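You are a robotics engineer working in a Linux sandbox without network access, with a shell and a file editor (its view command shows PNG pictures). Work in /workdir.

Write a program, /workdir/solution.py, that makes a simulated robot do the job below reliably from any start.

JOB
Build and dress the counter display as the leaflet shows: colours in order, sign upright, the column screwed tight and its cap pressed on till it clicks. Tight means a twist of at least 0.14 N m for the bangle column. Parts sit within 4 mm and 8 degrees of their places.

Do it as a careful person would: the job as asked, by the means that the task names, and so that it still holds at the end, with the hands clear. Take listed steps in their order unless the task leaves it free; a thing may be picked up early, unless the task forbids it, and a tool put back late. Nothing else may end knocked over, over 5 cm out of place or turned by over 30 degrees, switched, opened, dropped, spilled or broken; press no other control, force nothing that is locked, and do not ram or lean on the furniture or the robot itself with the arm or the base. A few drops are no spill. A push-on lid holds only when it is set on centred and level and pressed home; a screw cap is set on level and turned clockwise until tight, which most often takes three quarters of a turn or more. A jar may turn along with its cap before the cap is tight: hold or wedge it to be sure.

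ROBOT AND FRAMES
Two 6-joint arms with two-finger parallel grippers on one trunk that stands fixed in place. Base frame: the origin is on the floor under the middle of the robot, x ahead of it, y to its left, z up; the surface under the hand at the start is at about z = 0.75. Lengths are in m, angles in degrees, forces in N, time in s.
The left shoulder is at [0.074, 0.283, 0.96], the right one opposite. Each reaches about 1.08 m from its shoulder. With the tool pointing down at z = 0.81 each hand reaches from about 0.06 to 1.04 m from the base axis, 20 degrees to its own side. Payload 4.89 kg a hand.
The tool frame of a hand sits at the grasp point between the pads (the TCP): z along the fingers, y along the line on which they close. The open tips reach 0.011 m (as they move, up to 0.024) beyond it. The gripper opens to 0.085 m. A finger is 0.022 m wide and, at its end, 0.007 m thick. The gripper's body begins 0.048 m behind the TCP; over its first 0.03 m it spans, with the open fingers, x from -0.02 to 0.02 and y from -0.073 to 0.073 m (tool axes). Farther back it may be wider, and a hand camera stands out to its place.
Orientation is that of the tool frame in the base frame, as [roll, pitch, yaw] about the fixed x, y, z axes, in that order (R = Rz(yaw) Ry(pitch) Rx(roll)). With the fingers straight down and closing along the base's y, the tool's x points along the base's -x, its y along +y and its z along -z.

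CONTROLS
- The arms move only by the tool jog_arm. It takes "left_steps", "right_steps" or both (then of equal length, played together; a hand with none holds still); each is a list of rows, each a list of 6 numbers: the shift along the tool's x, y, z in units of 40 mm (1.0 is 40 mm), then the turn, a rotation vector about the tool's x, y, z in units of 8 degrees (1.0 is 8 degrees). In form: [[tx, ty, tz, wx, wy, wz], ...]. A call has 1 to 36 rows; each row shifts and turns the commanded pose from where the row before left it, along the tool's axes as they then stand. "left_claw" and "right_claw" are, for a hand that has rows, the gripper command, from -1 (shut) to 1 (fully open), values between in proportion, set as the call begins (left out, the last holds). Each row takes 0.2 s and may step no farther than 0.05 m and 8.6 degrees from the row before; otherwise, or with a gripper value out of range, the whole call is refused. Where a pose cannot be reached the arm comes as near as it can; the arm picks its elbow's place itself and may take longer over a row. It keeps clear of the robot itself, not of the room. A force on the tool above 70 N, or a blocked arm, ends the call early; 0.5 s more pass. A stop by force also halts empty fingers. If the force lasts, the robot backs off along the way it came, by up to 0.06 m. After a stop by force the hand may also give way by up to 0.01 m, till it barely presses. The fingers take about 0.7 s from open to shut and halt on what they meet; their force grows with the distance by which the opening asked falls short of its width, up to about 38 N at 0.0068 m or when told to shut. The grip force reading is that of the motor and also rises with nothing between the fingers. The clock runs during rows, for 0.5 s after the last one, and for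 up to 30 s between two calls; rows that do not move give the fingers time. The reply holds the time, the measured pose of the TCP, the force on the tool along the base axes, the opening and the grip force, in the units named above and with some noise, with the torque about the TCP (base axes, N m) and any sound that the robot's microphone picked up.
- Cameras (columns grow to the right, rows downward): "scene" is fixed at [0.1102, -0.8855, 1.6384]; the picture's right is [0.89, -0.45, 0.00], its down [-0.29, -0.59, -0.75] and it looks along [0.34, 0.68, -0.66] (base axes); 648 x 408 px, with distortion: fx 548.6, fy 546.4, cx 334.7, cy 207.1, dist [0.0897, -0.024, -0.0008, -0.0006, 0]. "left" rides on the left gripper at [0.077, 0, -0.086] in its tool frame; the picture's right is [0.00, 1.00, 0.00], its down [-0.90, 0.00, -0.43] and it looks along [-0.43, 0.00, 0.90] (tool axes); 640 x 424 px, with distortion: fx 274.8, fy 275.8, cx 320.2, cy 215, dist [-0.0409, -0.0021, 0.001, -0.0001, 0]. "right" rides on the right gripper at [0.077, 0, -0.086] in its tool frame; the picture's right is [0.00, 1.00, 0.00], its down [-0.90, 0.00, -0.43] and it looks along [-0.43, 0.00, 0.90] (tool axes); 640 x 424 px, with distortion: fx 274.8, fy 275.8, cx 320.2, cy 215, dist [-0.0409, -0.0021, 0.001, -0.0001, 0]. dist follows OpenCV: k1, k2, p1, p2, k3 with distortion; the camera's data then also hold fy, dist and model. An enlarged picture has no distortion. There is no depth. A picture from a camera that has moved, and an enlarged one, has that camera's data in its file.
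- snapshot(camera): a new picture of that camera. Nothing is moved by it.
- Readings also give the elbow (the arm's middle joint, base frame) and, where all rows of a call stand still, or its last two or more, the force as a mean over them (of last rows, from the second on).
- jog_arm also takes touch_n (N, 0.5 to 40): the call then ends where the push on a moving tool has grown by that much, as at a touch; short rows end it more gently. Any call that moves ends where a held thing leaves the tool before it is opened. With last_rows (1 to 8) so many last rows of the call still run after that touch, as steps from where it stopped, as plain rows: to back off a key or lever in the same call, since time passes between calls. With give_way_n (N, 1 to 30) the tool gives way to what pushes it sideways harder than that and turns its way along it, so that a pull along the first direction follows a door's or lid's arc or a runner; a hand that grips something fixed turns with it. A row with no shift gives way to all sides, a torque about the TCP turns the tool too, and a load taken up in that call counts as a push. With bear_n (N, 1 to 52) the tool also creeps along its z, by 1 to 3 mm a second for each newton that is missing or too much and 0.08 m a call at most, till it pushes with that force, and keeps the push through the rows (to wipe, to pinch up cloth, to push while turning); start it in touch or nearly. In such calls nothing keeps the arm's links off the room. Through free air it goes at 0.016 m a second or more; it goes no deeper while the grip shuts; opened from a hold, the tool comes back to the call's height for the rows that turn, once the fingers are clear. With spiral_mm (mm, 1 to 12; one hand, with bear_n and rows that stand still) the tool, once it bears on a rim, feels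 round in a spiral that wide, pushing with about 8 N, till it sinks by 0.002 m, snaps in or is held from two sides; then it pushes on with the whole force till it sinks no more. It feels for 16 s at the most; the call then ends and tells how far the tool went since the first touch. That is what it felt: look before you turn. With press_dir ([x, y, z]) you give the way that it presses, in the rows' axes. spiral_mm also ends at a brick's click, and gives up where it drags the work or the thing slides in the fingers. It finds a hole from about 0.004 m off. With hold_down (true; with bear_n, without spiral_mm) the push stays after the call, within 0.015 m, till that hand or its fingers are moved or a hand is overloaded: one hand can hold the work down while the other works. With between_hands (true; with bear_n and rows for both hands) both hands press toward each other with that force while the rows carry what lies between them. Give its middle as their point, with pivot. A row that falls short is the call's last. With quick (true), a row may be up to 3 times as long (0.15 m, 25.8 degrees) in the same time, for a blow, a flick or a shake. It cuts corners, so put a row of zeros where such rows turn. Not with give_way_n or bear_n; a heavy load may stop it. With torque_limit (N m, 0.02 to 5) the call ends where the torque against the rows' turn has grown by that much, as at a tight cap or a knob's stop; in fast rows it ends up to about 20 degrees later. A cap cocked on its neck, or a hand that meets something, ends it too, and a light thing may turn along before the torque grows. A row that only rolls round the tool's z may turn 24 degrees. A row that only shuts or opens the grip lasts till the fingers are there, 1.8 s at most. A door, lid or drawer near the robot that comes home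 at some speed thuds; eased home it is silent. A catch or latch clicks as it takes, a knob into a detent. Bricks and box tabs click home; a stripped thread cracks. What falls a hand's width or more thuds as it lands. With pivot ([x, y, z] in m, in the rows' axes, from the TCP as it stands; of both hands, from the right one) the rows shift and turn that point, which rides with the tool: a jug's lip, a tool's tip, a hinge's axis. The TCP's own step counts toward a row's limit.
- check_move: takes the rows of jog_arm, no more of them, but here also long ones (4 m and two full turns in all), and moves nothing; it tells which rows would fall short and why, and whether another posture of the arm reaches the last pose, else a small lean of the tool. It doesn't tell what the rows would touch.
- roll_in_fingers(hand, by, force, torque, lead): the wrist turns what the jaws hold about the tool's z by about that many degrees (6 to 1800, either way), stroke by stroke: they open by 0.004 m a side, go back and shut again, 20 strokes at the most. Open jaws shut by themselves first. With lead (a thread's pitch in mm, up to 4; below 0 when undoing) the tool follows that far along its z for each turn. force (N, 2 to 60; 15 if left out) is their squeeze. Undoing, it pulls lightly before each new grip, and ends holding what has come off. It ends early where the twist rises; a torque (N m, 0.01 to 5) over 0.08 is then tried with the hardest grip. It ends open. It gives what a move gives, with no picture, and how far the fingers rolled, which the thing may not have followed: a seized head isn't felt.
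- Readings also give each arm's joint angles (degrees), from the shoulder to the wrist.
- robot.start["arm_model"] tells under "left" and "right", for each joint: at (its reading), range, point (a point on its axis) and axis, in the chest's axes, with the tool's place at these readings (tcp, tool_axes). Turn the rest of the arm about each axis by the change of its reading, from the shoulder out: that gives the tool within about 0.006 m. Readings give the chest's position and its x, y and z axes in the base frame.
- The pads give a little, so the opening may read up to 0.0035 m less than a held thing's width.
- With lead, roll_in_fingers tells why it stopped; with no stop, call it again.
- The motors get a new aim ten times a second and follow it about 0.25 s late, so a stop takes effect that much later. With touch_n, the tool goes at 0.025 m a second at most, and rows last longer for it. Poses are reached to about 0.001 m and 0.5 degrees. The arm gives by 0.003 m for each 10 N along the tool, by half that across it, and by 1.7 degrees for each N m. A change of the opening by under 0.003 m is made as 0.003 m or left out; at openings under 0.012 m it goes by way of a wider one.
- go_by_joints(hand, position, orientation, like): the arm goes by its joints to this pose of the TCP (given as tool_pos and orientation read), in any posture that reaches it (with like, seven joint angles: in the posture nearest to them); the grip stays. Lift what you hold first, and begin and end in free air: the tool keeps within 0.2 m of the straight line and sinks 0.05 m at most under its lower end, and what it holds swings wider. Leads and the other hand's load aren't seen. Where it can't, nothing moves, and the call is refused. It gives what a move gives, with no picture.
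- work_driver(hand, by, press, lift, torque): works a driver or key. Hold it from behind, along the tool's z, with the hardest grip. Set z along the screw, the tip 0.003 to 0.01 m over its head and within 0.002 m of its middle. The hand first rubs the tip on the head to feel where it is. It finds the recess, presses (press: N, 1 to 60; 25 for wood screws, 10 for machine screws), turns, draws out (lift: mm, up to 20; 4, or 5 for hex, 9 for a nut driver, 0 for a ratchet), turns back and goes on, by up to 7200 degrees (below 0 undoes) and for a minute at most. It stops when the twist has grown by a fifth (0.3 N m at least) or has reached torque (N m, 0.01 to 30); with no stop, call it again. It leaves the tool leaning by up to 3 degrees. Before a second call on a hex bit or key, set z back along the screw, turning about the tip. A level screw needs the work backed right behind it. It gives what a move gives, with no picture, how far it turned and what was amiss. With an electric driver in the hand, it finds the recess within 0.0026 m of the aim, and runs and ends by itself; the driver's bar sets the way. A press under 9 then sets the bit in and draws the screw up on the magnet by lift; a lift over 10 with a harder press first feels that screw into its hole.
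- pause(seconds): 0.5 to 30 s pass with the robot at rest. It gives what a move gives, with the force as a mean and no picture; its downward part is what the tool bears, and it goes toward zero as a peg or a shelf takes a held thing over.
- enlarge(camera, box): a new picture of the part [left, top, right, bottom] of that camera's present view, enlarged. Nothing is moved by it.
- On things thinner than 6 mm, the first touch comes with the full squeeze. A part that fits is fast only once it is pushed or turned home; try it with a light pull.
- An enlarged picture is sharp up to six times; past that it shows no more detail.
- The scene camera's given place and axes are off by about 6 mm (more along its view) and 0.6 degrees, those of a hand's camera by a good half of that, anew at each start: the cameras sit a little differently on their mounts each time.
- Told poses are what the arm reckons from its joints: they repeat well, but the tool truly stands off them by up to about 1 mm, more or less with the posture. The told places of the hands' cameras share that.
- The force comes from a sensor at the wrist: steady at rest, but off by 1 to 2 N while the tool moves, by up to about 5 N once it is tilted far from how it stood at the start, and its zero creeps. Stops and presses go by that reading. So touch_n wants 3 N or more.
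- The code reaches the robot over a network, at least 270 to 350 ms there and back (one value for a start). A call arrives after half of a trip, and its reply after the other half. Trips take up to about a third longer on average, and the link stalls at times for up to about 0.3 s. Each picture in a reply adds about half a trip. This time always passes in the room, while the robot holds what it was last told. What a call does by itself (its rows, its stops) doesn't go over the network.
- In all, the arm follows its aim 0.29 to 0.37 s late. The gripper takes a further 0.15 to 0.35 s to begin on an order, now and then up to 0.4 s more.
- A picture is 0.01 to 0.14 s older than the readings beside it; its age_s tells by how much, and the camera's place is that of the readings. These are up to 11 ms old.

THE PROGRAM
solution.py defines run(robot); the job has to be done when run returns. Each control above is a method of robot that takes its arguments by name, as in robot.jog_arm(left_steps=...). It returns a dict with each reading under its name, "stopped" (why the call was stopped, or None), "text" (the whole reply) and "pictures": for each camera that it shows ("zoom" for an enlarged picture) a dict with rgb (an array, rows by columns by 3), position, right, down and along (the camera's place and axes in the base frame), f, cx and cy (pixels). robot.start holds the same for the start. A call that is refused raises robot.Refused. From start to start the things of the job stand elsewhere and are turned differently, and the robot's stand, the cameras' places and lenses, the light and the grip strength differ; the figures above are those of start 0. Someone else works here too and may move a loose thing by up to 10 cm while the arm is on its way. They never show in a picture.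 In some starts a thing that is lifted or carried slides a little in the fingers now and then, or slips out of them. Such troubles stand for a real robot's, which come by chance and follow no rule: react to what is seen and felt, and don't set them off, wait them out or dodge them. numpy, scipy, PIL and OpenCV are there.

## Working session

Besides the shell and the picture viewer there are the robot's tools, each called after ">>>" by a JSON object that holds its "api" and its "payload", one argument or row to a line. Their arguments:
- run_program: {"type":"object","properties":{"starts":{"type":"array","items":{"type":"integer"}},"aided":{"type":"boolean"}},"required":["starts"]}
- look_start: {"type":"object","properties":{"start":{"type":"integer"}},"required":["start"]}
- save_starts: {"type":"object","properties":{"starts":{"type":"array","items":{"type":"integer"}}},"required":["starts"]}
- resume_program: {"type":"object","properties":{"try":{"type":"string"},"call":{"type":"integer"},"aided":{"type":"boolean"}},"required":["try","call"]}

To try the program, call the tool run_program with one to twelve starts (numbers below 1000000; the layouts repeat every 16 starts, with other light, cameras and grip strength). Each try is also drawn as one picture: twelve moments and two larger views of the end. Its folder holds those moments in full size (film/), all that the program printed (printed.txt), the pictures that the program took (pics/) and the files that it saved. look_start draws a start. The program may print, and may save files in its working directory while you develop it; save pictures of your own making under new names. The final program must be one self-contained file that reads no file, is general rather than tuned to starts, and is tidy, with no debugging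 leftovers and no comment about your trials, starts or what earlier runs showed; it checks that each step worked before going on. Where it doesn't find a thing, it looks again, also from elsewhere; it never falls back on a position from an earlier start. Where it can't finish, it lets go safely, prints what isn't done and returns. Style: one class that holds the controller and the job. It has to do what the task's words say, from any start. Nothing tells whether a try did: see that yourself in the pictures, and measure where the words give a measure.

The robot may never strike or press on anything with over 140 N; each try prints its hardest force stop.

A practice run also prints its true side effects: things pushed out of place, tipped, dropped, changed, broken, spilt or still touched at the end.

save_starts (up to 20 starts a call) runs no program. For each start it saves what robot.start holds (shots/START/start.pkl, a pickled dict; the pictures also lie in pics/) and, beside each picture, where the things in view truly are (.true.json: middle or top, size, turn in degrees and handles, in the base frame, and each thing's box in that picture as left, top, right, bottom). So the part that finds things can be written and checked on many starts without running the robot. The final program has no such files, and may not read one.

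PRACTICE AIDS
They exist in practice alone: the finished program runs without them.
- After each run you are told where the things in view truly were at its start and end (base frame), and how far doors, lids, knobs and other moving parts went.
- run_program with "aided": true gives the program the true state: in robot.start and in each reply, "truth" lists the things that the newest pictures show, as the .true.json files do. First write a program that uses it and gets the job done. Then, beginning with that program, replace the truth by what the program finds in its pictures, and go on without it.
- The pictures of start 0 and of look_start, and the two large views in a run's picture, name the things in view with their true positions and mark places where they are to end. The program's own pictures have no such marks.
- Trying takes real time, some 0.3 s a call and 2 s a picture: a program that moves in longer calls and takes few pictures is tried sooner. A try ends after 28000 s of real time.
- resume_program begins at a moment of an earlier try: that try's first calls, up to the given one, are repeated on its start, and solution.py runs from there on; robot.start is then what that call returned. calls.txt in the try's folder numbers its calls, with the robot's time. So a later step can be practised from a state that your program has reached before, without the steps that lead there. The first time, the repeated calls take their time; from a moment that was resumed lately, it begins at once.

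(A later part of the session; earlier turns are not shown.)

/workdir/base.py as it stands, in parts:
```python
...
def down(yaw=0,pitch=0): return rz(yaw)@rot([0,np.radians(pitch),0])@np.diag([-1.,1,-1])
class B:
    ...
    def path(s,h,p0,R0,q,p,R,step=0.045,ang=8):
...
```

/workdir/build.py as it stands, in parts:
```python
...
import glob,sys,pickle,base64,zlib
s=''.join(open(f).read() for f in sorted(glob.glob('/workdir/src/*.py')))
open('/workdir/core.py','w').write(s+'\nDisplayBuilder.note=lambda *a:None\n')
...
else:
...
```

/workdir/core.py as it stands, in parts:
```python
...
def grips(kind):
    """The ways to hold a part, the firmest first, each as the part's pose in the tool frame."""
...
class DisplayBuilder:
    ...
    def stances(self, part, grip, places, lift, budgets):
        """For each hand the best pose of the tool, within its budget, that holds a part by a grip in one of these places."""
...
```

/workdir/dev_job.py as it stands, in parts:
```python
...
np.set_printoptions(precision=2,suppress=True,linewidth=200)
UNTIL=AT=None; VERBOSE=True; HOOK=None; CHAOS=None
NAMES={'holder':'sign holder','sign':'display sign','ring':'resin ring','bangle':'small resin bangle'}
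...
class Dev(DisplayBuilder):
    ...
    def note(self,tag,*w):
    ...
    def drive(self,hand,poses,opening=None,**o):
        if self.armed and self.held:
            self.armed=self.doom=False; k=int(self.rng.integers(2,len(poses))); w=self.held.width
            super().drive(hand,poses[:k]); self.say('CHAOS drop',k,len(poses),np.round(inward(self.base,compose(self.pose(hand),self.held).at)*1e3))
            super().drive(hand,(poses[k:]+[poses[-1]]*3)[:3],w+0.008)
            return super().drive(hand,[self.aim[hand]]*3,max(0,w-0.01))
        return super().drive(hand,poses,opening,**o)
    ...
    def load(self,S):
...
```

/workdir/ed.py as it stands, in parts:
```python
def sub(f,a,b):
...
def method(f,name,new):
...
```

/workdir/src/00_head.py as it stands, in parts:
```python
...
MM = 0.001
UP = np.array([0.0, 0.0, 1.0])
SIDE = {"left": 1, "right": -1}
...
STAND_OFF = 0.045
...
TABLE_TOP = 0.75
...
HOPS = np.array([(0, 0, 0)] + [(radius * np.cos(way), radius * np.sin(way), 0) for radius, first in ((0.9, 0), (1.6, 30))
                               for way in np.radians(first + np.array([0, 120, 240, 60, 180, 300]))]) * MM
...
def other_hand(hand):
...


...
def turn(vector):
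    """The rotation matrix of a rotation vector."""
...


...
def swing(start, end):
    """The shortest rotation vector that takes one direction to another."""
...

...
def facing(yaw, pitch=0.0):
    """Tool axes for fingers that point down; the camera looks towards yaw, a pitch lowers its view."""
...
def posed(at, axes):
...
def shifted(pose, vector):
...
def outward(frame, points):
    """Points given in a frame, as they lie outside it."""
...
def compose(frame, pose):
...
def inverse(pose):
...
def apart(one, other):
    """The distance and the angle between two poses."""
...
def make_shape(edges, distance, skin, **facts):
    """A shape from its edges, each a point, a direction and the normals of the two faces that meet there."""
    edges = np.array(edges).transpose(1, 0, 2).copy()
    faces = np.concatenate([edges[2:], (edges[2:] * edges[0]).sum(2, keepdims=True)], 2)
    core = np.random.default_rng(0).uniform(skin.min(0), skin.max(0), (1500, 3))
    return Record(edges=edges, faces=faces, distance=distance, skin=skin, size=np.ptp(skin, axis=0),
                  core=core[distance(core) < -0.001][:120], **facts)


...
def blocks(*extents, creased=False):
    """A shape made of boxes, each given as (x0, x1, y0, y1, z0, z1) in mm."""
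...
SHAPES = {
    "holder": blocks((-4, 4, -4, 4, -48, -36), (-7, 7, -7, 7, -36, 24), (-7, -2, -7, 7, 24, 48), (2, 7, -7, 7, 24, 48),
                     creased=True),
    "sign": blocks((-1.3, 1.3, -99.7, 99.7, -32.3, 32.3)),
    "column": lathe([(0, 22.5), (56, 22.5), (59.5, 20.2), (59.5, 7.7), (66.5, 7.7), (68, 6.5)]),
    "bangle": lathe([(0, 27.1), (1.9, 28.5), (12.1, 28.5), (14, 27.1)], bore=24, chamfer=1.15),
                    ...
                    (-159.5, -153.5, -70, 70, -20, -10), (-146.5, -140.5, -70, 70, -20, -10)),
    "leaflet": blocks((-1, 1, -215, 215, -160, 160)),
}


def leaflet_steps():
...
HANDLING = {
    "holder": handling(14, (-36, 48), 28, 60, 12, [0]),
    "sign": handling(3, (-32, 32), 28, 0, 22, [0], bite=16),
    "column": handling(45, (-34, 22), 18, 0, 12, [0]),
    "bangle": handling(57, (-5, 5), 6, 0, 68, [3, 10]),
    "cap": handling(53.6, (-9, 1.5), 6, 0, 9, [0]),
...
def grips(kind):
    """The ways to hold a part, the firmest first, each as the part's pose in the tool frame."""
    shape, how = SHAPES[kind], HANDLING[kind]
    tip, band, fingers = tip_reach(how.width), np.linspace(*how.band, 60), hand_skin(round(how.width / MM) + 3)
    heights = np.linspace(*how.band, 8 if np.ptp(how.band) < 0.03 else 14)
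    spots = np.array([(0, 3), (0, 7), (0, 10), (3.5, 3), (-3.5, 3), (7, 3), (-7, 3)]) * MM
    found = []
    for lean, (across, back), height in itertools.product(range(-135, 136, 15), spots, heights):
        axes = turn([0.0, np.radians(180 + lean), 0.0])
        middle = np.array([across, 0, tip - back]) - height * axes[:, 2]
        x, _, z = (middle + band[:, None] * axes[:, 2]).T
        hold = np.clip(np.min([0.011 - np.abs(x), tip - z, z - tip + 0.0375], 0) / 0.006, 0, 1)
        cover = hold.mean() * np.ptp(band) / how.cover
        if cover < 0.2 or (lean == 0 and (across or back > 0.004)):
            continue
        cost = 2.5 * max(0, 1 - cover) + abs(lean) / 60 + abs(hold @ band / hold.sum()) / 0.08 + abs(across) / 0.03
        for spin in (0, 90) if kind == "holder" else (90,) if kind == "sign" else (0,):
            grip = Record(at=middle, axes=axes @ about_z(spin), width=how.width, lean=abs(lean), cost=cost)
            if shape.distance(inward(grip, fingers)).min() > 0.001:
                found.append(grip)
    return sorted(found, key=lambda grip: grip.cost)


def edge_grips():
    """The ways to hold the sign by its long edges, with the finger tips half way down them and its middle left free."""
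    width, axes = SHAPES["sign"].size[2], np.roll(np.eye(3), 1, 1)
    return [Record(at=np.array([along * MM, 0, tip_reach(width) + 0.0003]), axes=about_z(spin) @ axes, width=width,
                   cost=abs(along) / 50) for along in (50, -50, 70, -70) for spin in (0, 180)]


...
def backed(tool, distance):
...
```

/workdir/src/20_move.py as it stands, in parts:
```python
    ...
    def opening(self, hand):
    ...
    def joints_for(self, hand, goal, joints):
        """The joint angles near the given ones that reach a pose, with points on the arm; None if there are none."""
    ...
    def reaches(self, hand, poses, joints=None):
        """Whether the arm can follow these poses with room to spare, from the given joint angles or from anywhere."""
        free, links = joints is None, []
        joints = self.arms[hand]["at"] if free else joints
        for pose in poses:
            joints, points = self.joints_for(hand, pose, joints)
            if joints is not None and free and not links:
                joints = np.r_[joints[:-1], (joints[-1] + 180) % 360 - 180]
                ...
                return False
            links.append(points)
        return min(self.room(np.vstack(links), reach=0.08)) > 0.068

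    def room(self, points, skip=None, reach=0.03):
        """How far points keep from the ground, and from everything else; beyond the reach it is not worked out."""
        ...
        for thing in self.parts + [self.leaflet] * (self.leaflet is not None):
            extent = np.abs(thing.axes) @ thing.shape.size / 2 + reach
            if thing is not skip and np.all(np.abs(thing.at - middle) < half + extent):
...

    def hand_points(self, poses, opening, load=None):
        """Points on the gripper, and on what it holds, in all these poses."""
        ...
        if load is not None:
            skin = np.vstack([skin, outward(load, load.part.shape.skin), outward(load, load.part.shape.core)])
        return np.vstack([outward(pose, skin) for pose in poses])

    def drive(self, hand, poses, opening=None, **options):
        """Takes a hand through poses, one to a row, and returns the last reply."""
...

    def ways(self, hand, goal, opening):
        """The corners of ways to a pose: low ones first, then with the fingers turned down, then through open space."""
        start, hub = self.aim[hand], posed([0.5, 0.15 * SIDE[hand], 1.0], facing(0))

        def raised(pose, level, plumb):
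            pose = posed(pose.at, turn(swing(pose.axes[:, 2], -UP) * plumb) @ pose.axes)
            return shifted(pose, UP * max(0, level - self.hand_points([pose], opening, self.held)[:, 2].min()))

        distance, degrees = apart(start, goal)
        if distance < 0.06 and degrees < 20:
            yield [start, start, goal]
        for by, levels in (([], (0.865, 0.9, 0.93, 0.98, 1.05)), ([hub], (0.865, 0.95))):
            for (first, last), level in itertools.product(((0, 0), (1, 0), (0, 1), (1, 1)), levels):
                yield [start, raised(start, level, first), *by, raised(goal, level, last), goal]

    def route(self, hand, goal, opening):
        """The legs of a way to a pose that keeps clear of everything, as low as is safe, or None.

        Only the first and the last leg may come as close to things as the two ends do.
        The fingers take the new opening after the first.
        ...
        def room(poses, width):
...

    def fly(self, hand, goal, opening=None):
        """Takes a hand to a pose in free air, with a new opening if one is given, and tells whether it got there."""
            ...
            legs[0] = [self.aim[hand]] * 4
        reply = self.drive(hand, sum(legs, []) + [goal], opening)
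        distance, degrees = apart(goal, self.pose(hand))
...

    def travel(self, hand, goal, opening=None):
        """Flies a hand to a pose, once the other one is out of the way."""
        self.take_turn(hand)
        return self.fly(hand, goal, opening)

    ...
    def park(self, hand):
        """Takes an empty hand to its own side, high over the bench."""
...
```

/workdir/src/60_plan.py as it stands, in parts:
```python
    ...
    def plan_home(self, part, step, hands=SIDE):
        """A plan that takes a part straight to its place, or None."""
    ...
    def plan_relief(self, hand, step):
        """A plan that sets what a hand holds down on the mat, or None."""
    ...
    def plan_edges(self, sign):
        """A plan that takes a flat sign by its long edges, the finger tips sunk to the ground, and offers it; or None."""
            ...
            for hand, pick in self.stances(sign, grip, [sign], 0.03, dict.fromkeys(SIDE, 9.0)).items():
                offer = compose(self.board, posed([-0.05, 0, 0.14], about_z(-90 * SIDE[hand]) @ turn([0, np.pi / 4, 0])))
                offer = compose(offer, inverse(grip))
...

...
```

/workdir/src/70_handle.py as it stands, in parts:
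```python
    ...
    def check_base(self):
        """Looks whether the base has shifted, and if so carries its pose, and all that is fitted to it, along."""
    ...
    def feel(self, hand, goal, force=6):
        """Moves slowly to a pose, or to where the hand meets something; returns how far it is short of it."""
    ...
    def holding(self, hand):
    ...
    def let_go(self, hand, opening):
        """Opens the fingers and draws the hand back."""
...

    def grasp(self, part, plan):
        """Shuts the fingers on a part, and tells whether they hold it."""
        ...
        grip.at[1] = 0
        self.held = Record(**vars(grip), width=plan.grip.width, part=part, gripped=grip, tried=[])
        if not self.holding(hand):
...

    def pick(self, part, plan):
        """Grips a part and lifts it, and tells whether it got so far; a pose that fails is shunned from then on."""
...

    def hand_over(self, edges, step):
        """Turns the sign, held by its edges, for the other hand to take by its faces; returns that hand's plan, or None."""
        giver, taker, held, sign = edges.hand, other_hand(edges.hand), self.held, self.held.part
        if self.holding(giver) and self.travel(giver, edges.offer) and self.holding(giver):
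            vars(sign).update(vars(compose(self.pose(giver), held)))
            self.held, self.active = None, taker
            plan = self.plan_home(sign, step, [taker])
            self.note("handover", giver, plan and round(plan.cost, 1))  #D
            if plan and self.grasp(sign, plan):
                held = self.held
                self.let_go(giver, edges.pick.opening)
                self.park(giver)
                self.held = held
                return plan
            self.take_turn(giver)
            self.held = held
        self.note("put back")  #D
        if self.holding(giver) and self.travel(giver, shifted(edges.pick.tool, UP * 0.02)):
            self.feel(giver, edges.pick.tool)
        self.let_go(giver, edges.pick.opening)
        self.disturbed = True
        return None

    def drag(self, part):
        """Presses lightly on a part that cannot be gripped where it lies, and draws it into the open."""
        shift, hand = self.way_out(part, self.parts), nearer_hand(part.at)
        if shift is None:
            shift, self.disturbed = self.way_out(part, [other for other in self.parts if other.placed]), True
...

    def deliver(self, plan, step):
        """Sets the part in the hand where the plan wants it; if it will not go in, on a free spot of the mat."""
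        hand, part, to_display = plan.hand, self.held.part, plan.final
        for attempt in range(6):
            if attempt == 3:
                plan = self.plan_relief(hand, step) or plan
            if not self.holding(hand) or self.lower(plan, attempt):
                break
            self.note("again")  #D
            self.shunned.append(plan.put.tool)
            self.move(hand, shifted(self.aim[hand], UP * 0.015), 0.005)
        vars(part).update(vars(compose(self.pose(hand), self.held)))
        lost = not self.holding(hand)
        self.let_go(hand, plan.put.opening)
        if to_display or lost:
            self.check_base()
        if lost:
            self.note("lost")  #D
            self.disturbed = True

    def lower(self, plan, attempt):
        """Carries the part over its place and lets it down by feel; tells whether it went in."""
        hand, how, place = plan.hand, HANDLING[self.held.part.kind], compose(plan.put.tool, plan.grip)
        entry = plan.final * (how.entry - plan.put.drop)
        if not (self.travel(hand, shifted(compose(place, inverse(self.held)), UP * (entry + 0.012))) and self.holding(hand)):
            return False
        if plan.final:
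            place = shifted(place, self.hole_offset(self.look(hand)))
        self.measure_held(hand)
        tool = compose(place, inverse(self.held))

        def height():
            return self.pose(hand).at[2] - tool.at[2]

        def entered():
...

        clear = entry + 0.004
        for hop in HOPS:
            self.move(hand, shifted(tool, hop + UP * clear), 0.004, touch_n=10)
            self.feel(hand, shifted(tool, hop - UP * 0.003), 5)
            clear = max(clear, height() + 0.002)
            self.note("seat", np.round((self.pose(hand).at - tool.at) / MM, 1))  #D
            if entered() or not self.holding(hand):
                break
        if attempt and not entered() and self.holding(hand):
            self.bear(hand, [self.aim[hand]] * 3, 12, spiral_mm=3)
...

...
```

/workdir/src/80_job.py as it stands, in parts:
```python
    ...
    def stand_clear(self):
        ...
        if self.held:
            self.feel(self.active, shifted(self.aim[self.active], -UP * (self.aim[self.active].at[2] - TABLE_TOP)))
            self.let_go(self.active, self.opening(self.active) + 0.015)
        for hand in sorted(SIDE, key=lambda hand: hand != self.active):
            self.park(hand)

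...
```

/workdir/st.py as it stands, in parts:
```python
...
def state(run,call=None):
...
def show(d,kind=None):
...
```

```bash
cd /workdir; export OMP_NUM_THREADS=1 OPENBLAS_NUM_THREADS=1; cat > /tmp/e5.py <<'E'
import sys; sys.path.insert(0,'/workdir')
from ed import *
H='src/00_head.py'; M='src/20_move.py'; P='src/60_plan.py'; G='src/70_handle.py'
sub(H,'skin=skin, size=np.ptp(skin, axis=0),','skin=skin, size=np.ptp(skin, axis=0), extent=np.abs(skin).max(0),')
sub(M,'np.abs(thing.axes) @ thing.shape.size / 2 + reach','np.abs(thing.axes) @ thing.shape.extent + reach')
sub(H,'''    "leaflet": blocks((-1, 1, -215, 215, -160, 160)),
''','''    "leaflet": blocks((-1, 1, -215, 215, -160, 160)),
    "hand": blocks((-11, 11, -46, -32, -22, 19), (-11, 11, 32, 46, -22, 19), (-20, 20, -65, 65, -100, -22),
                   (-57, 102, -38, 38, -240, -84)),
''')
sub(H,'''                found.append(grip)
    return sorted(''','''                found.append(grip)
    if kind == "sign":
        found += [Record(**{**vars(grip), "at": grip.at + [slide, 0, 0], "cost": grip.cost + abs(slide) / 0.04})
                  for grip in found if not grip.lean for slide in (0.03, -0.03, 0.045, -0.045)]
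    return sorted(''')
sub(H,'''with the finger tips half way down them and its middle left free."""''','''with the finger tips half way down them."""''')
sub(H,'cost=abs(along) / 50) for along in (50, -50, 70, -70) for spin in (0, 180)]','cost=abs(along) / 20) for along in (0, 15, -15, 30, -30, 50, -50) for spin in (0, 180)]')
sub(M,'return min(self.room(np.vstack(links), reach=0.08)) > 0.068','return min(self.room(np.vstack(links), self.held and self.held.part, 0.08)) > 0.068')
sub(M,'''            skin = np.vstack([skin, outward(load, load.part.shape.skin), outward(load, load.part.shape.core)])
''','''            points = outward(load, np.vstack([load.part.shape.skin, load.part.shape.core]))
            skin = np.vstack([skin] + [points + UP * sag for sag in {0, load.sag}])
''')
method(M,'ways','''
    def ways(self, hand, goal, opening):
        """The corners of ways to a pose, the simplest and lowest first.

        At each end the hand goes straight up, or back along its fingers, or turns them down. The last ways lead through open space.
        """
        start, hub = self.aim[hand], posed([0.5, 0.15 * SIDE[hand], 1.0], facing(0))

        def raised(pose, level, manner):
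            pose = (pose, backed(pose, 0.03), posed(pose.at, turn(swing(pose.axes[:, 2], -UP)) @ pose.axes))[manner]
            return shifted(pose, UP * max(0, level - self.hand_points([pose], opening, self.held)[:, 2].min()))

        distance, degrees = apart(start, goal)
        if distance < 0.06 and degrees < 20:
            yield [start, start, goal]
        for by, levels in (([], (0.865, 0.9, 0.93, 0.98, 1.05)), ([hub], (0.865, 0.95))):
            for first, last, level in itertools.product(range(3), range(3), levels):
                yield [start, raised(start, level, first), *by, raised(goal, level, last), goal]
''')
sub(M,'def fly(self, hand, goal, opening=None):','def fly(self, hand, goal, opening=None, **options):')
sub(M,'reply = self.drive(hand, sum(legs, []) + [goal], opening)','reply = self.drive(hand, sum(legs, []) + [goal], opening, **options)')
sub(M,'def travel(self, hand, goal, opening=None):','def travel(self, hand, goal, opening=None, **options):')
sub(M,'return self.fly(hand, goal, opening)','return self.fly(hand, goal, opening, **options)')
sub(G,'part=part, gripped=grip, tried=[])','part=part, gripped=grip, tried=[], sag=0)')
method(G,'hand_over','''
    def hand_over(self, edges, step):
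        """Turns the sign, held by its edges, for the other hand to take by its faces; returns that hand's plan, or None."""
        giver, taker, held, sign = edges.hand, other_hand(edges.hand), self.held, self.held.part
        if self.holding(giver) and self.travel(giver, edges.offer) and self.holding(giver):
            vars(sign).update(vars(compose(self.pose(giver), held)))
            self.parts.append(Record(**vars(self.pose(giver)), shape=SHAPES["hand"]))
            self.held, self.active = None, taker
            plan = self.plan_home(sign, step, [taker])
            self.note("handover", giver, np.round(held.at / MM), plan and (round(plan.cost, 1), np.round(plan.grip.at / MM)))  #D
            taken = plan and self.grasp(sign, plan)
            if taken:
                held = self.held
                self.parts[-1] = Record(**vars(self.pose(taker)), shape=SHAPES["hand"])
                self.let_go(giver, edges.pick.opening)
            self.park(giver if taken else taker)
            self.parts.pop()
            self.held, self.active = held, taker if taken else giver
            if taken:
                return plan
        self.note("put back")  #D
        if self.holding(giver):
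            self.travel(giver, shifted(edges.pick.tool, UP * 0.02))
        self.set_down(giver)
        self.disturbed = True
        return None
''')
sub(G,'''    def grasp(self''','''    def set_down(self, hand):
        """Lowers what a hand still holds until it meets something, and lets go."""
        if self.holding(hand):
            self.feel(hand, shifted(self.aim[hand], -UP * (self.aim[hand].at[2] - TABLE_TOP)))
        self.let_go(hand, self.held.width + 0.009)

    def grasp(self''')
sub('src/80_job.py','''            self.feel(self.active, shifted(self.aim[self.active], -UP * (self.aim[self.active].at[2] - TABLE_TOP)))
            self.let_go(self.active, self.opening(self.active) + 0.015)
''','''            self.set_down(self.active)
''')
method(G,'deliver','''
    def deliver(self, plan, step):
        """Sets the part in the hand where the plan wants it; if it will not go in, on a free spot of the mat."""
        hand, part, to_display, arrived = plan.hand, self.held.part, plan.final, False
        for attempt in range(6):
            if attempt == 3:
                plan = self.plan_relief(hand, step) or plan
            arrived = self.holding(hand) and self.lower(plan, attempt)
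            if arrived or not self.holding(hand):
                break
            self.note("again", round(self.held.sag / MM))  #D
            self.shunned.append(plan.put.tool)
            self.feel(hand, shifted(self.aim[hand], UP * (self.held.sag + 0.015)), 15)
        vars(part).update(vars(compose(self.pose(hand), self.held)))
        lost = not (arrived and self.holding(hand))
        if lost:
            self.note("lost")  #D
            self.set_down(hand)
            self.disturbed = True
        else:
            self.let_go(hand, plan.put.opening)
        if to_display or lost:
            self.check_base()
''')
sub(G,'''        """Carries the part over its place and lets it down by feel; tells whether it went in."""
        hand, how, place = plan.hand, HANDLING[self.held.part.kind], compose(plan.put.tool, plan.grip)
        entry = plan.final * (how.entry - plan.put.drop)
        if not (self.travel(hand, shifted(compose(place, inverse(self.held)), UP * (entry + 0.012))) and self.holding(hand)):
            return False
''','''        """Carries the part over its place and lets it down by feel; tells whether it went in.

        A part that stops higher than the rim of its place may have sagged in the fingers, and is given room for that.
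        """
        hand, held, how, place = plan.hand, self.held, HANDLING[self.held.part.kind], compose(plan.put.tool, plan.grip)
        entry = plan.final * (how.entry - plan.put.drop)
        over = shifted(compose(place, inverse(held)), UP * (entry + held.sag + 0.012))
        if not (self.travel(hand, over, **({"touch_n": 10} if attempt else {})) and self.holding(hand)):
            return False
''')
sub(G,'''        tool = compose(place, inverse(self.held))

        def height''','''        tool = compose(place, inverse(held))

        def height''')
sub(G,'''        clear = entry + 0.004
        for hop in HOPS:''','''        clear = entry + held.sag + 0.004
        for hop in HOPS:''')
sub(G,'''            clear = max(clear, height() + 0.002)
''','''            clear = max(entry + 0.004, height() + 0.002)
''')
sub(G,'''        if attempt and not entered() and self.holding(hand):''','''        if height() > entry + 0.004:
            held.sag = height()
        if attempt and not entered() and self.holding(hand):''')
E
python3 /tmp/e5.py; python3 build.py; cat > t_x.py <<'E'
from st import *
for run,c in (('031_start42',194),('031_start38',192),('031_start38',409)):
    d=state(run,c); p=[p for p in d.parts if p.kind=='sign'][0]; step=d.steps[2]
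    e=d.plan_edges(p); print(e.hand,e.grip.at); taker=other_hand(e.hand)
    vars(p).update(vars(compose(e.offer,e.grip))); d.parts.append(Record(**vars(e.offer),shape=SHAPES['hand']))
    d.aim[taker]=posed([0.35,0.36*SIDE[taker],1.1],facing(0)); j,_=d.joints_for(taker,d.aim[taker],d.arms[taker]['at']); d.readings[taker+'_joint angles']=j; d.readings[taker+'_opening']=0.085
    t=time.time(); plan=d.plan_home(p,step,[taker]); 
    if not plan: print('noplan'); continue
    g=backed(plan.pick.tool,STAND_OFF); print(plan.grip.at,plan.cost,plan.pick.room,plan.put.room,plan.pick.opening,time.time()-t)
    L=d.route(taker,g,plan.pick.opening); print(L and [len(l) for l in L],time.time()-t)
E
python3 t_x.py
```

```text
left [0.     0.     0.0183]
noplan
left [0.     0.     0.0183]
[0.045  0.     0.0238] 3.4608685729426263 0.007181607633185025 0.00839301585324033 0.020999999999999998 0.4699234962463379
[0, 11, 0] 0.5069549083709717
left [0.     0.     0.0183]
[0.045  0.     0.0238] 3.510868572942626 0.007181607633185025 0.00839301585324033 0.020999999999999998 0.4859437942504883
[0, 11, 0] 0.5164170265197754
```

```bash
cd /workdir; export OMP_NUM_THREADS=1 OPENBLAS_NUM_THREADS=1; cat > t_x.py <<'E'
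from st import *
d=state('031_start42',194); p=[p for p in d.parts if p.kind=='sign'][0]; step=d.steps[2]
e=d.plan_edges(p); taker=other_hand(e.hand)
vars(p).update(vars(compose(e.offer,e.grip))); d.parts.append(Record(**vars(e.offer),shape=SHAPES['hand']))
goal=compose(d.base,step.place)
for g in [g for g in grips('sign') if not g.lean]:
    a=d.stances(p,g,[p],0.03,{taker:9}); b=d.stances(p,g,[goal],0.034,{taker:9})
    if a or abs(g.at[0])>0.04: print(g.at,round(g.cost,2),a and round(a[taker].room,4),b and round(b[taker].room,4))
show(d,'post')
E
python3 t_x.py
```

```text
[0.045  0.     0.0041] 1.14 0.0065 {}
[-0.045   0.      0.0041] 1.14 0.0065 {}
[0.045 0.    0.009] 1.17 0.0065 {}
[-0.045  0.     0.009] 1.17 0.0065 {}
[ 0.045   0.     -0.0008] 1.21 0.0063 {}
[-0.045   0.     -0.0008] 1.21 0.0063 {}
[0.045 0.    0.014] 1.23 0.0068 {}
[-0.045  0.     0.014] 1.23 0.0068 {}
[ 0.045   0.     -0.0057] 1.27 0.006 {}
[-0.045   0.     -0.0057] 1.27 0.006 {}
[0.045  0.     0.0189] 1.29 0.0071 {}
[-0.045   0.      0.0189] 1.29 0.0071 {}
[ 0.045   0.     -0.0107] 1.32 0.0059 {}
[-0.045   0.     -0.0107] 1.32 0.0059 {}
[0.045  0.     0.0238] 1.34 0.0072 {}
[-0.045   0.      0.0238] 1.34 0.0072 {}
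[0.045  0.     0.0287] 1.66 0.0074 {}
[-0.045   0.      0.0287] 1.66 0.0074 {}
[0.045  0.     0.0337] 2.13 0.0085 {}
[-0.045   0.      0.0337] 2.13 0.0085 {}
[0.045  0.     0.0386] 2.59 0.0115 {}
[-0.045   0.      0.0386] 2.59 0.0115 {}
[0.045  0.     0.0435] 3.05 0.0116 {}
[-0.045   0.      0.0435] 3.05 0.0116 {}
medium post white [110. 285.  13.] [-0.  0.  1.] [-0.01  1.   -0.  ] 0.63
medium post white [ 69. 201.  15.] [-0.  0.  1.] [-0.93  0.37 -0.  ] 0.61
short post white [116. 242.   6.] [-0.  0.  1.] [-0.18  0.98 -0.  ] 0.58
tall post white [-24. 186.  20.] [ 0. -0.  1.] [ 1.   -0.09 -0.  ] 0.58
short post white [125. 148.  -6.] [0. 0. 1.] [ 0.34  0.94 -0.  ] 0.51Traceback (most recent call last):
  File "/workdir/t_x.py", line 9, in <module>
    show(d,'post')
    ~~~~^^^^^^^^^^
  File "/workdir/st.py", line 13, in show
    if not p.placed and (kind is None or kind in p.kind): print(p.kind,p.colour,np.round(inward(d.base,p.at)*1e3),np.round(p.axes[:,2],2),np.round(p.axes[:,0],2),round(getattr(p,'score',0),2))
           ^^^^^^^^
AttributeError: 'types.SimpleNamespace' object has no attribute 'placed'
```

```bash
cd /workdir; export OMP_NUM_THREADS=1 OPENBLAS_NUM_THREADS=1; sed -i 's/posed(\[-0.05, 0, 0.14\]/posed([-0.11, 0, 0.13]/' src/60_plan.py; python3 build.py; cat > t_x.py <<'E'
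from st import *
import glob
for run in sorted(glob.glob('runs/03[01]_start*')):
    run=run[5:]; S=pickle.load(open(f'runs/{run}/states.pkl','rb')); c=min(k for k in S if S[k]['k']==2); out=[]
    for x,y,flip in ((-8,30,1),(-8,30,-1),(-110,-20,1),(-110,-20,-1)):
        d=state(run,c); p=[p for p in d.parts if p.kind=='sign'][0]; step=d.steps[2]
        vars(p).update(vars(compose(d.base,posed(np.array([x,y,1.3 if x>-70 else -18.7])*MM,turn([0,flip*np.pi/2,0])))))
        e=d.plan_edges(p)
        if not e: out.append('noedge'); continue
        taker=other_hand(e.hand)
        vars(p).update(vars(compose(e.offer,e.grip))); d.parts.append(Record(**vars(e.offer),shape=SHAPES['hand']))
        d.aim[taker]=posed([0.35,0.36*SIDE[taker],1.1],facing(0)); j,_=d.joints_for(taker,d.aim[taker],d.arms[taker]['at']); d.readings[taker+'_joint angles']=j; d.readings[taker+'_opening']=0.085
        plan=d.plan_home(p,step,[taker])
        if not plan: out.append('noplan'); continue
        L=d.route(taker,backed(plan.pick.tool,STAND_OFF),plan.pick.opening); out.append((e.hand[0],round(e.grip.at[0]*1e3),round(plan.grip.at[0]*1e3),bool(L)))
    print(run,np.round(d.base.at[:2],2),out)
E
python3 t_x.py
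```

```text
030_start32 [0.64 0.05] [('l', 0, 45, True), ('l', 0, 45, True), 'noedge', 'noedge']
030_start33 [ 0.49 -0.05] [('r', 0, 45, True), ('r', 0, 45, True), 'noedge', 'noedge']
030_start34 [0.44 0.05] [('l', 0, 45, True), ('l', 0, 45, True), 'noedge', 'noedge']
030_start35 [0.55 0.  ] [('l', 0, 45, True), ('l', 0, 45, True), 'noedge', 'noedge']
030_start36 [0.54 0.  ] [('l', 0, 45, True), ('l', 0, 45, True), 'noedge', 'noedge']
030_start37 [0.49 0.  ] [('l', 0, 45, True), ('l', 0, 45, True), 'noedge', 'noedge']
031_start38 [0.54 0.05] [('l', 0, 45, True), ('l', 0, 45, True), 'noedge', 'noedge']
031_start39 [ 0.69 -0.  ] [('l', 0, 45, True), ('l', 0, 45, True), 'noedge', 'noedge']
031_start40 [ 0.5  -0.05] [('r', 0, 45, True), ('r', 0, 45, True), 'noedge', 'noedge']
031_start41 [ 0.6  -0.05] [('r', 0, 45, True), ('r', 0, 45, True), 'noedge', 'noedge']
031_start42 [ 0.6 -0. ] [('l', 0, 45, True), ('l', 0, 45, True), 'noedge', 'noedge']
031_start43 [0.55 0.05] [('l', 0, 45, True), ('l', 0, 45, True), 'noedge', 'noedge']
```

```bash
cd /workdir; export OMP_NUM_THREADS=1 OPENBLAS_NUM_THREADS=1; python3 - <<'E'
s=open('dev_job.py').read()
s=s.replace("k=int(self.rng.integers(2,len(poses)))","k=int(self.rng.integers(2,max(3,len(poses)-CUT)))").replace("UNTIL=AT=None;","UNTIL=AT=None; CUT=0;")
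open('dev_job.py','w').write(s)
E
python3 build.py dev_job fresh VERBOSE=False UNTIL=3 'CHAOS=dict(sign=1)'
```

```text
(no output)
```

>>> {"api": "run_program", "payload": {
  "starts": [38,43,44,45,46,47],
  "aided": true
}}

```text
start 38: the program ran to its end; ended at 573 s after 232 calls; force stops 0; side effects: none; picture: runs/032_start38/film.png
truly, at the start (base frame, m): short ring post middle [0.691, 0.199, 0.761], turned 94.0 degrees; resin ring middle [0.525, 0.388, 0.767], turned 76.0 degrees; medium ring post middle [0.615, 0.251, 0.797], turned -90.0 degrees; resin ring middle [0.366, 0.4, 0.767], turned -15.0 degrees; tall ring post middle [0.442, 0.44, 0.79], turned -171.0 degrees; resin ring middle [0.433, 0.37, 0.767], turned 18.0 degrees; medium ring post middle [0.685, 0.292, 0.766], turned -29.0 degrees; resin ring middle [0.36, 0.339, 0.767], turned 173.0 degrees; short ring post middle [0.56, 0.251, 0.79], turned -90.0 degrees; resin ring middle [0.35, 0.121, 0.767], turned 160.0 degrees; sign holder middle [0.56, 0.37, 0.812], turned -90.0 degrees; sign holder middle [0.56, 0.31, 0.812], turned -90.0 degrees; display sign middle [0.395, 0.05, 0.794], turned -90.0 degrees; small resin bangle middle [0.515, -0.305, 0.769], turned 92.0 degrees; small resin bangle middle [0.368, -0.167, 0.769], turned -108.0 degrees; small resin bangle middle [0.335, -0.073, 0.766], turned -3.0 degrees
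truly, at the end (base frame, m): short ring post middle [0.691, 0.199, 0.761], turned 94.0 degrees; resin ring middle [0.525, 0.388, 0.767], turned 76.0 degrees; medium ring post middle [0.615, 0.251, 0.797], turned -90.0 degrees; resin ring middle [0.366, 0.4, 0.767], turned -15.0 degrees; tall ring post middle [0.442, 0.44, 0.79], turned -171.0 degrees; resin ring middle [0.433, 0.37, 0.767], turned 18.0 degrees; medium ring post middle [0.685, 0.292, 0.766], turned -29.0 degrees; resin ring middle [0.36, 0.339, 0.767], turned 173.0 degrees; short ring post middle [0.56, 0.251, 0.79], turned -90.0 degrees; resin ring middle [0.35, 0.121, 0.767], turned 160.0 degrees; sign holder middle [0.59, 0.009, 0.818], turned -90.0 degrees; sign holder middle [0.59, 0.165, 0.818], turned -90.0 degrees; display sign middle [0.59, 0.087, 0.876], turned 90.0 degrees; small resin bangle middle [0.515, -0.305, 0.769], turned 92.0 degrees; small resin bangle middle [0.368, -0.167, 0.769], turned -108.0 degrees; small resin bangle middle [0.335, -0.073, 0.766], turned -3.0 degrees
ENOUGH
calls 232 cpu 184 time 572.6

start 43: the program ran to its end; ended at 658 s after 271 calls; force stops 0; side effects: none; picture: runs/032_start43/film.png
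truly, at the start (base frame, m): short ring post middle [0.713, 0.295, 0.776], turned -123.0 degrees; resin ring middle [0.493, 0.403, 0.767], turned 31.0 degrees; medium ring post middle [0.703, 0.219, 0.761], turned -83.0 degrees; resin ring middle [0.324, 0.155, 0.755], turned 6.0 degrees; tall ring post middle [0.511, 0.236, 0.802], turned 34.0 degrees; resin ring middle [0.448, 0.4, 0.767], turned -95.0 degrees; medium ring post middle [0.655, 0.311, 0.795], turned 48.0 degrees; resin ring middle [0.331, 0.043, 0.755], turned 57.0 degrees; short ring post middle [0.652, 0.062, 0.788], turned -126.0 degrees; resin ring middle [0.387, 0.372, 0.767], turned 165.0 degrees; sign holder middle [0.56, 0.37, 0.812], turned -90.0 degrees; sign holder middle [0.56, 0.31, 0.812], turned -90.0 degrees; display sign middle [0.395, 0.05, 0.794], turned -90.0 degrees; small resin bangle middle [0.458, -0.304, 0.769], turned -140.0 degrees; small resin bangle middle [0.331, -0.187, 0.765], turned -164.0 degrees; small resin bangle middle [0.357, -0.332, 0.764], turned 2.0 degrees
truly, at the end (base frame, m): short ring post middle [0.713, 0.295, 0.776], turned -123.0 degrees; resin ring middle [0.493, 0.403, 0.767], turned 30.0 degrees; medium ring post middle [0.703, 0.219, 0.761], turned -83.0 degrees; resin ring middle [0.324, 0.155, 0.755], turned 6.0 degrees; tall ring post middle [0.511, 0.236, 0.802], turned 34.0 degrees; resin ring middle [0.448, 0.4, 0.767], turned -95.0 degrees; medium ring post middle [0.655, 0.311, 0.795], turned 48.0 degrees; resin ring middle [0.331, 0.043, 0.755], turned 57.0 degrees; short ring post middle [0.652, 0.062, 0.788], turned -126.0 degrees; resin ring middle [0.387, 0.372, 0.767], turned 165.0 degrees; sign holder middle [0.591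, 0.009, 0.818], turned -90.0 degrees; sign holder middle [0.59, 0.165, 0.818], turned -90.0 degrees; display sign middle [0.59, 0.088, 0.876], turned 90.0 degrees; small resin bangle middle [0.458, -0.304, 0.769], turned -140.0 degrees; small resin bangle middle [0.331, -0.187, 0.765], turned -165.0 degrees; small resin bangle middle [0.356, -0.333, 0.764], turned 2.0 degrees
ENOUGH
calls 271 cpu 119 time 657.6

start 44: the program ran to its end; ended at 552 s after 221 calls; force stops 0; side effects: none; picture: runs/032_start44/film.png
truly, at the start (base frame, m): short ring post middle [0.715, 0.237, 0.79], turned -90.0 degrees; resin ring middle [0.492, 0.296, 0.767], turned 88.0 degrees; medium ring post middle [0.752, -0.146, 0.795], turned -60.0 degrees; resin ring middle [0.549, 0.318, 0.767], turned 101.0 degrees; tall ring post middle [0.537, 0.202, 0.802], turned 66.0 degrees; resin ring middle [0.617, 0.241, 0.767], turned -9.0 degrees; medium ring post middle [0.771, 0.231, 0.783], turned -132.0 degrees; resin ring middle [0.431, -0.048, 0.755], turned 95.0 degrees; short ring post middle [0.829, 0.18, 0.762], turned -87.0 degrees; resin ring middle [0.531, 0.134, 0.767], turned -72.0 degrees; sign holder middle [0.66, 0.27, 0.812], turned -90.0 degrees; sign holder middle [0.66, 0.21, 0.812], turned -90.0 degrees; display sign middle [0.495, -0.05, 0.794], turned -90.0 degrees; small resin bangle middle [0.601, -0.423, 0.768], turned -5.0 degrees; small resin bangle middle [0.452, -0.264, 0.769], turned 44.0 degrees; small resin bangle middle [0.521, -0.434, 0.765], turned 80.0 degrees
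truly, at the end (base frame, m): short ring post middle [0.715, 0.237, 0.79], turned -90.0 degrees; resin ring middle [0.492, 0.296, 0.767], turned 88.0 degrees; medium ring post middle [0.752, -0.146, 0.795], turned -60.0 degrees; resin ring middle [0.549, 0.318, 0.767], turned 101.0 degrees; tall ring post middle [0.537, 0.202, 0.802], turned 66.0 degrees; resin ring middle [0.617, 0.241, 0.767], turned -9.0 degrees; medium ring post middle [0.771, 0.231, 0.783], turned -132.0 degrees; resin ring middle [0.431, -0.048, 0.755], turned 95.0 degrees; short ring post middle [0.829, 0.18, 0.762], turned -87.0 degrees; resin ring middle [0.531, 0.134, 0.767], turned -72.0 degrees; sign holder middle [0.69, -0.091, 0.818], turned -90.0 degrees; sign holder middle [0.69, 0.065, 0.818], turned -90.0 degrees; display sign middle [0.691, -0.012, 0.876], turned -90.0 degrees; small resin bangle middle [0.601, -0.423, 0.768], turned -5.0 degrees; small resin bangle middle [0.452, -0.264, 0.769], turned 44.0 degrees; small resin bangle middle [0.521, -0.434, 0.765], turned 80.0 degrees
ENOUGH
calls 221 cpu 185 time 551.7

start 45: the program ran to its end; ended at 1568 s after 488 calls; force stops 0; side effects: none; picture: runs/032_start45/film.png
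truly, at the start (base frame, m): short ring post middle [0.75, 0.202, 0.776], turned -19.0 degrees; resin ring middle [0.413, 0.077, 0.767], turned 85.0 degrees; medium ring post middle [0.701, 0.013, 0.795], turned 51.0 degrees; resin ring middle [0.397, -0.026, 0.767], turned -107.0 degrees; tall ring post middle [0.688, 0.339, 0.79], turned 132.0 degrees; resin ring middle [0.438, 0.31, 0.767], turned -48.0 degrees; medium ring post middle [0.764, 0.248, 0.761], turned 89.0 degrees; resin ring middle [0.484, 0.076, 0.767], turned 93.0 degrees; short ring post middle [0.705, 0.065, 0.788], turned 139.0 degrees; resin ring middle [0.38, 0.248, 0.755], turned 119.0 degrees; sign holder middle [0.61, 0.27, 0.812], turned -90.0 degrees; sign holder middle [0.61, 0.21, 0.812], turned -90.0 degrees; display sign middle [0.445, -0.05, 0.794], turned -90.0 degrees; small resin bangle middle [0.506, -0.429, 0.766], turned -60.0 degrees; small resin bangle middle [0.426, -0.273, 0.769], turned 10.0 degrees; small resin bangle middle [0.588, -0.279, 0.769], turned 143.0 degrees
truly, at the end (base frame, m): short ring post middle [0.75, 0.202, 0.776], turned -19.0 degrees; resin ring middle [0.413, 0.077, 0.767], turned 85.0 degrees; medium ring post middle [0.701, 0.013, 0.795], turned 51.0 degrees; resin ring middle [0.397, -0.026, 0.767], turned -107.0 degrees; tall ring post middle [0.688, 0.339, 0.79], turned 132.0 degrees; resin ring middle [0.438, 0.31, 0.767], turned -48.0 degrees; medium ring post middle [0.764, 0.248, 0.761], turned 89.0 degrees; resin ring middle [0.484, 0.076, 0.767], turned 93.0 degrees; short ring post middle [0.705, 0.065, 0.788], turned 139.0 degrees; resin ring middle [0.38, 0.248, 0.755], turned 119.0 degrees; sign holder middle [0.515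, 0.17, 0.769], turned 4.0 degrees; sign holder middle [0.64, 0.065, 0.818], turned -90.0 degrees; display sign middle [0.605, -0.019, 0.783], turned -86.0 degrees; small resin bangle middle [0.506, -0.429, 0.766], turned -61.0 degrees; small resin bangle middle [0.426, -0.273, 0.769], turned 10.0 degrees; small resin bangle middle [0.588, -0.279, 0.769], turned 143.0 degrees
FAIL 1 the gold holder does not go into its place
calls 488 cpu 669 time 1568.3

start 46: the program ran to its end; ended at 743 s after 293 calls; force stops 0; side effects: none; picture: runs/032_start46/film.png
truly, at the start (base frame, m): short ring post middle [0.693, 0.201, 0.776], turned 19.0 degrees; resin ring middle [0.388, 0.299, 0.767], turned -78.0 degrees; medium ring post middle [0.654, 0.082, 0.795], turned -92.0 degrees; resin ring middle [0.346, 0.13, 0.767], turned 138.0 degrees; tall ring post middle [0.338, 0.198, 0.79], turned -24.0 degrees; resin ring middle [0.486, 0.21, 0.767], turned 3.0 degrees; medium ring post middle [0.703, 0.012, 0.771], turned -116.0 degrees; resin ring middle [0.44, 0.119, 0.767], turned -71.0 degrees; short ring post middle [0.56, 0.151, 0.79], turned -90.0 degrees; resin ring middle [0.363, 0.026, 0.767], turned -2.0 degrees; sign holder middle [0.56, 0.27, 0.812], turned -90.0 degrees; sign holder middle [0.56, 0.21, 0.812], turned -90.0 degrees; display sign middle [0.395, -0.05, 0.794], turned -90.0 degrees; small resin bangle middle [0.486, -0.437, 0.764], turned -59.0 degrees; small resin bangle middle [0.329, -0.24, 0.765], turned -131.0 degrees; small resin bangle middle [0.429, -0.342, 0.769], turned 8.0 degrees
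truly, at the end (base frame, m): short ring post middle [0.693, 0.201, 0.776], turned 19.0 degrees; resin ring middle [0.388, 0.299, 0.767], turned -78.0 degrees; medium ring post middle [0.654, 0.082, 0.795], turned -92.0 degrees; resin ring middle [0.346, 0.13, 0.767], turned 138.0 degrees; tall ring post middle [0.338, 0.198, 0.79], turned -24.0 degrees; resin ring middle [0.486, 0.21, 0.767], turned 3.0 degrees; medium ring post middle [0.703, 0.012, 0.771], turned -116.0 degrees; resin ring middle [0.44, 0.119, 0.767], turned -71.0 degrees; short ring post middle [0.56, 0.151, 0.79], turned -90.0 degrees; resin ring middle [0.363, 0.026, 0.767], turned -2.0 degrees; sign holder middle [0.591, -0.091, 0.818], turned -90.0 degrees; sign holder middle [0.592, 0.065, 0.818], turned -90.0 degrees; display sign middle [0.575, -0.017, 0.814], turned -90.0 degrees; small resin bangle middle [0.486, -0.437, 0.764], turned -59.0 degrees; small resin bangle middle [0.329, -0.24, 0.765], turned -131.0 degrees; small resin bangle middle [0.429, -0.342, 0.769], turned 8.0 degrees
FAIL 2 the wine sign is not to be found
calls 293 cpu 284 time 742.0

start 47: the program ran to its end; ended at 604 s after 230 calls; force stops 0; side effects: none; picture: runs/032_start47/film.png
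truly, at the start (base frame, m): short ring post middle [0.73, 0.081, 0.761], turned -84.0 degrees; resin ring middle [0.433, 0.183, 0.767], turned -29.0 degrees; medium ring post middle [0.721, 0.139, 0.761], turned 93.0 degrees; resin ring middle [0.335, 0.009, 0.761], turned 105.0 degrees; tall ring post middle [0.512, 0.291, 0.802], turned 80.0 degrees; resin ring middle [0.658, 0.36, 0.767], turned 83.0 degrees; medium ring post middle [0.699, 0.293, 0.783], turned 48.0 degrees; resin ring middle [0.421, 0.39, 0.767], turned -152.0 degrees; short ring post middle [0.671, 0.237, 0.776], turned 7.0 degrees; resin ring middle [0.623, 0.438, 0.755], turned -67.0 degrees; sign holder middle [0.56, 0.37, 0.812], turned -90.0 degrees; sign holder middle [0.56, 0.31, 0.812], turned -90.0 degrees; display sign middle [0.395, 0.05, 0.794], turned -90.0 degrees; small resin bangle middle [0.501, -0.187, 0.769], turned 30.0 degrees; small resin bangle middle [0.44, -0.28, 0.769], turned -170.0 degrees; small resin bangle middle [0.347, -0.123, 0.769], turned -71.0 degrees
truly, at the end (base frame, m): short ring post middle [0.73, 0.081, 0.761], turned -84.0 degrees; resin ring middle [0.433, 0.183, 0.767], turned -30.0 degrees; medium ring post middle [0.721, 0.139, 0.761], turned 93.0 degrees; resin ring middle [0.335, 0.009, 0.761], turned 105.0 degrees; tall ring post middle [0.512, 0.291, 0.802], turned 80.0 degrees; resin ring middle [0.658, 0.36, 0.767], turned 83.0 degrees; medium ring post middle [0.699, 0.293, 0.783], turned 48.0 degrees; resin ring middle [0.421, 0.39, 0.767], turned -152.0 degrees; short ring post middle [0.671, 0.237, 0.776], turned 7.0 degrees; resin ring middle [0.623, 0.438, 0.755], turned -67.0 degrees; sign holder middle [0.59, 0.009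, 0.818], turned -90.0 degrees; sign holder middle [0.59, 0.165, 0.818], turned -90.0 degrees; display sign middle [0.59, 0.088, 0.876], turned 90.0 degrees; small resin bangle middle [0.501, -0.187, 0.769], turned 30.0 degrees; small resin bangle middle [0.44, -0.28, 0.769], turned -170.0 degrees; small resin bangle middle [0.347, -0.123, 0.769], turned -71.0 degrees
ENOUGH
calls 230 cpu 186 time 603.7
```

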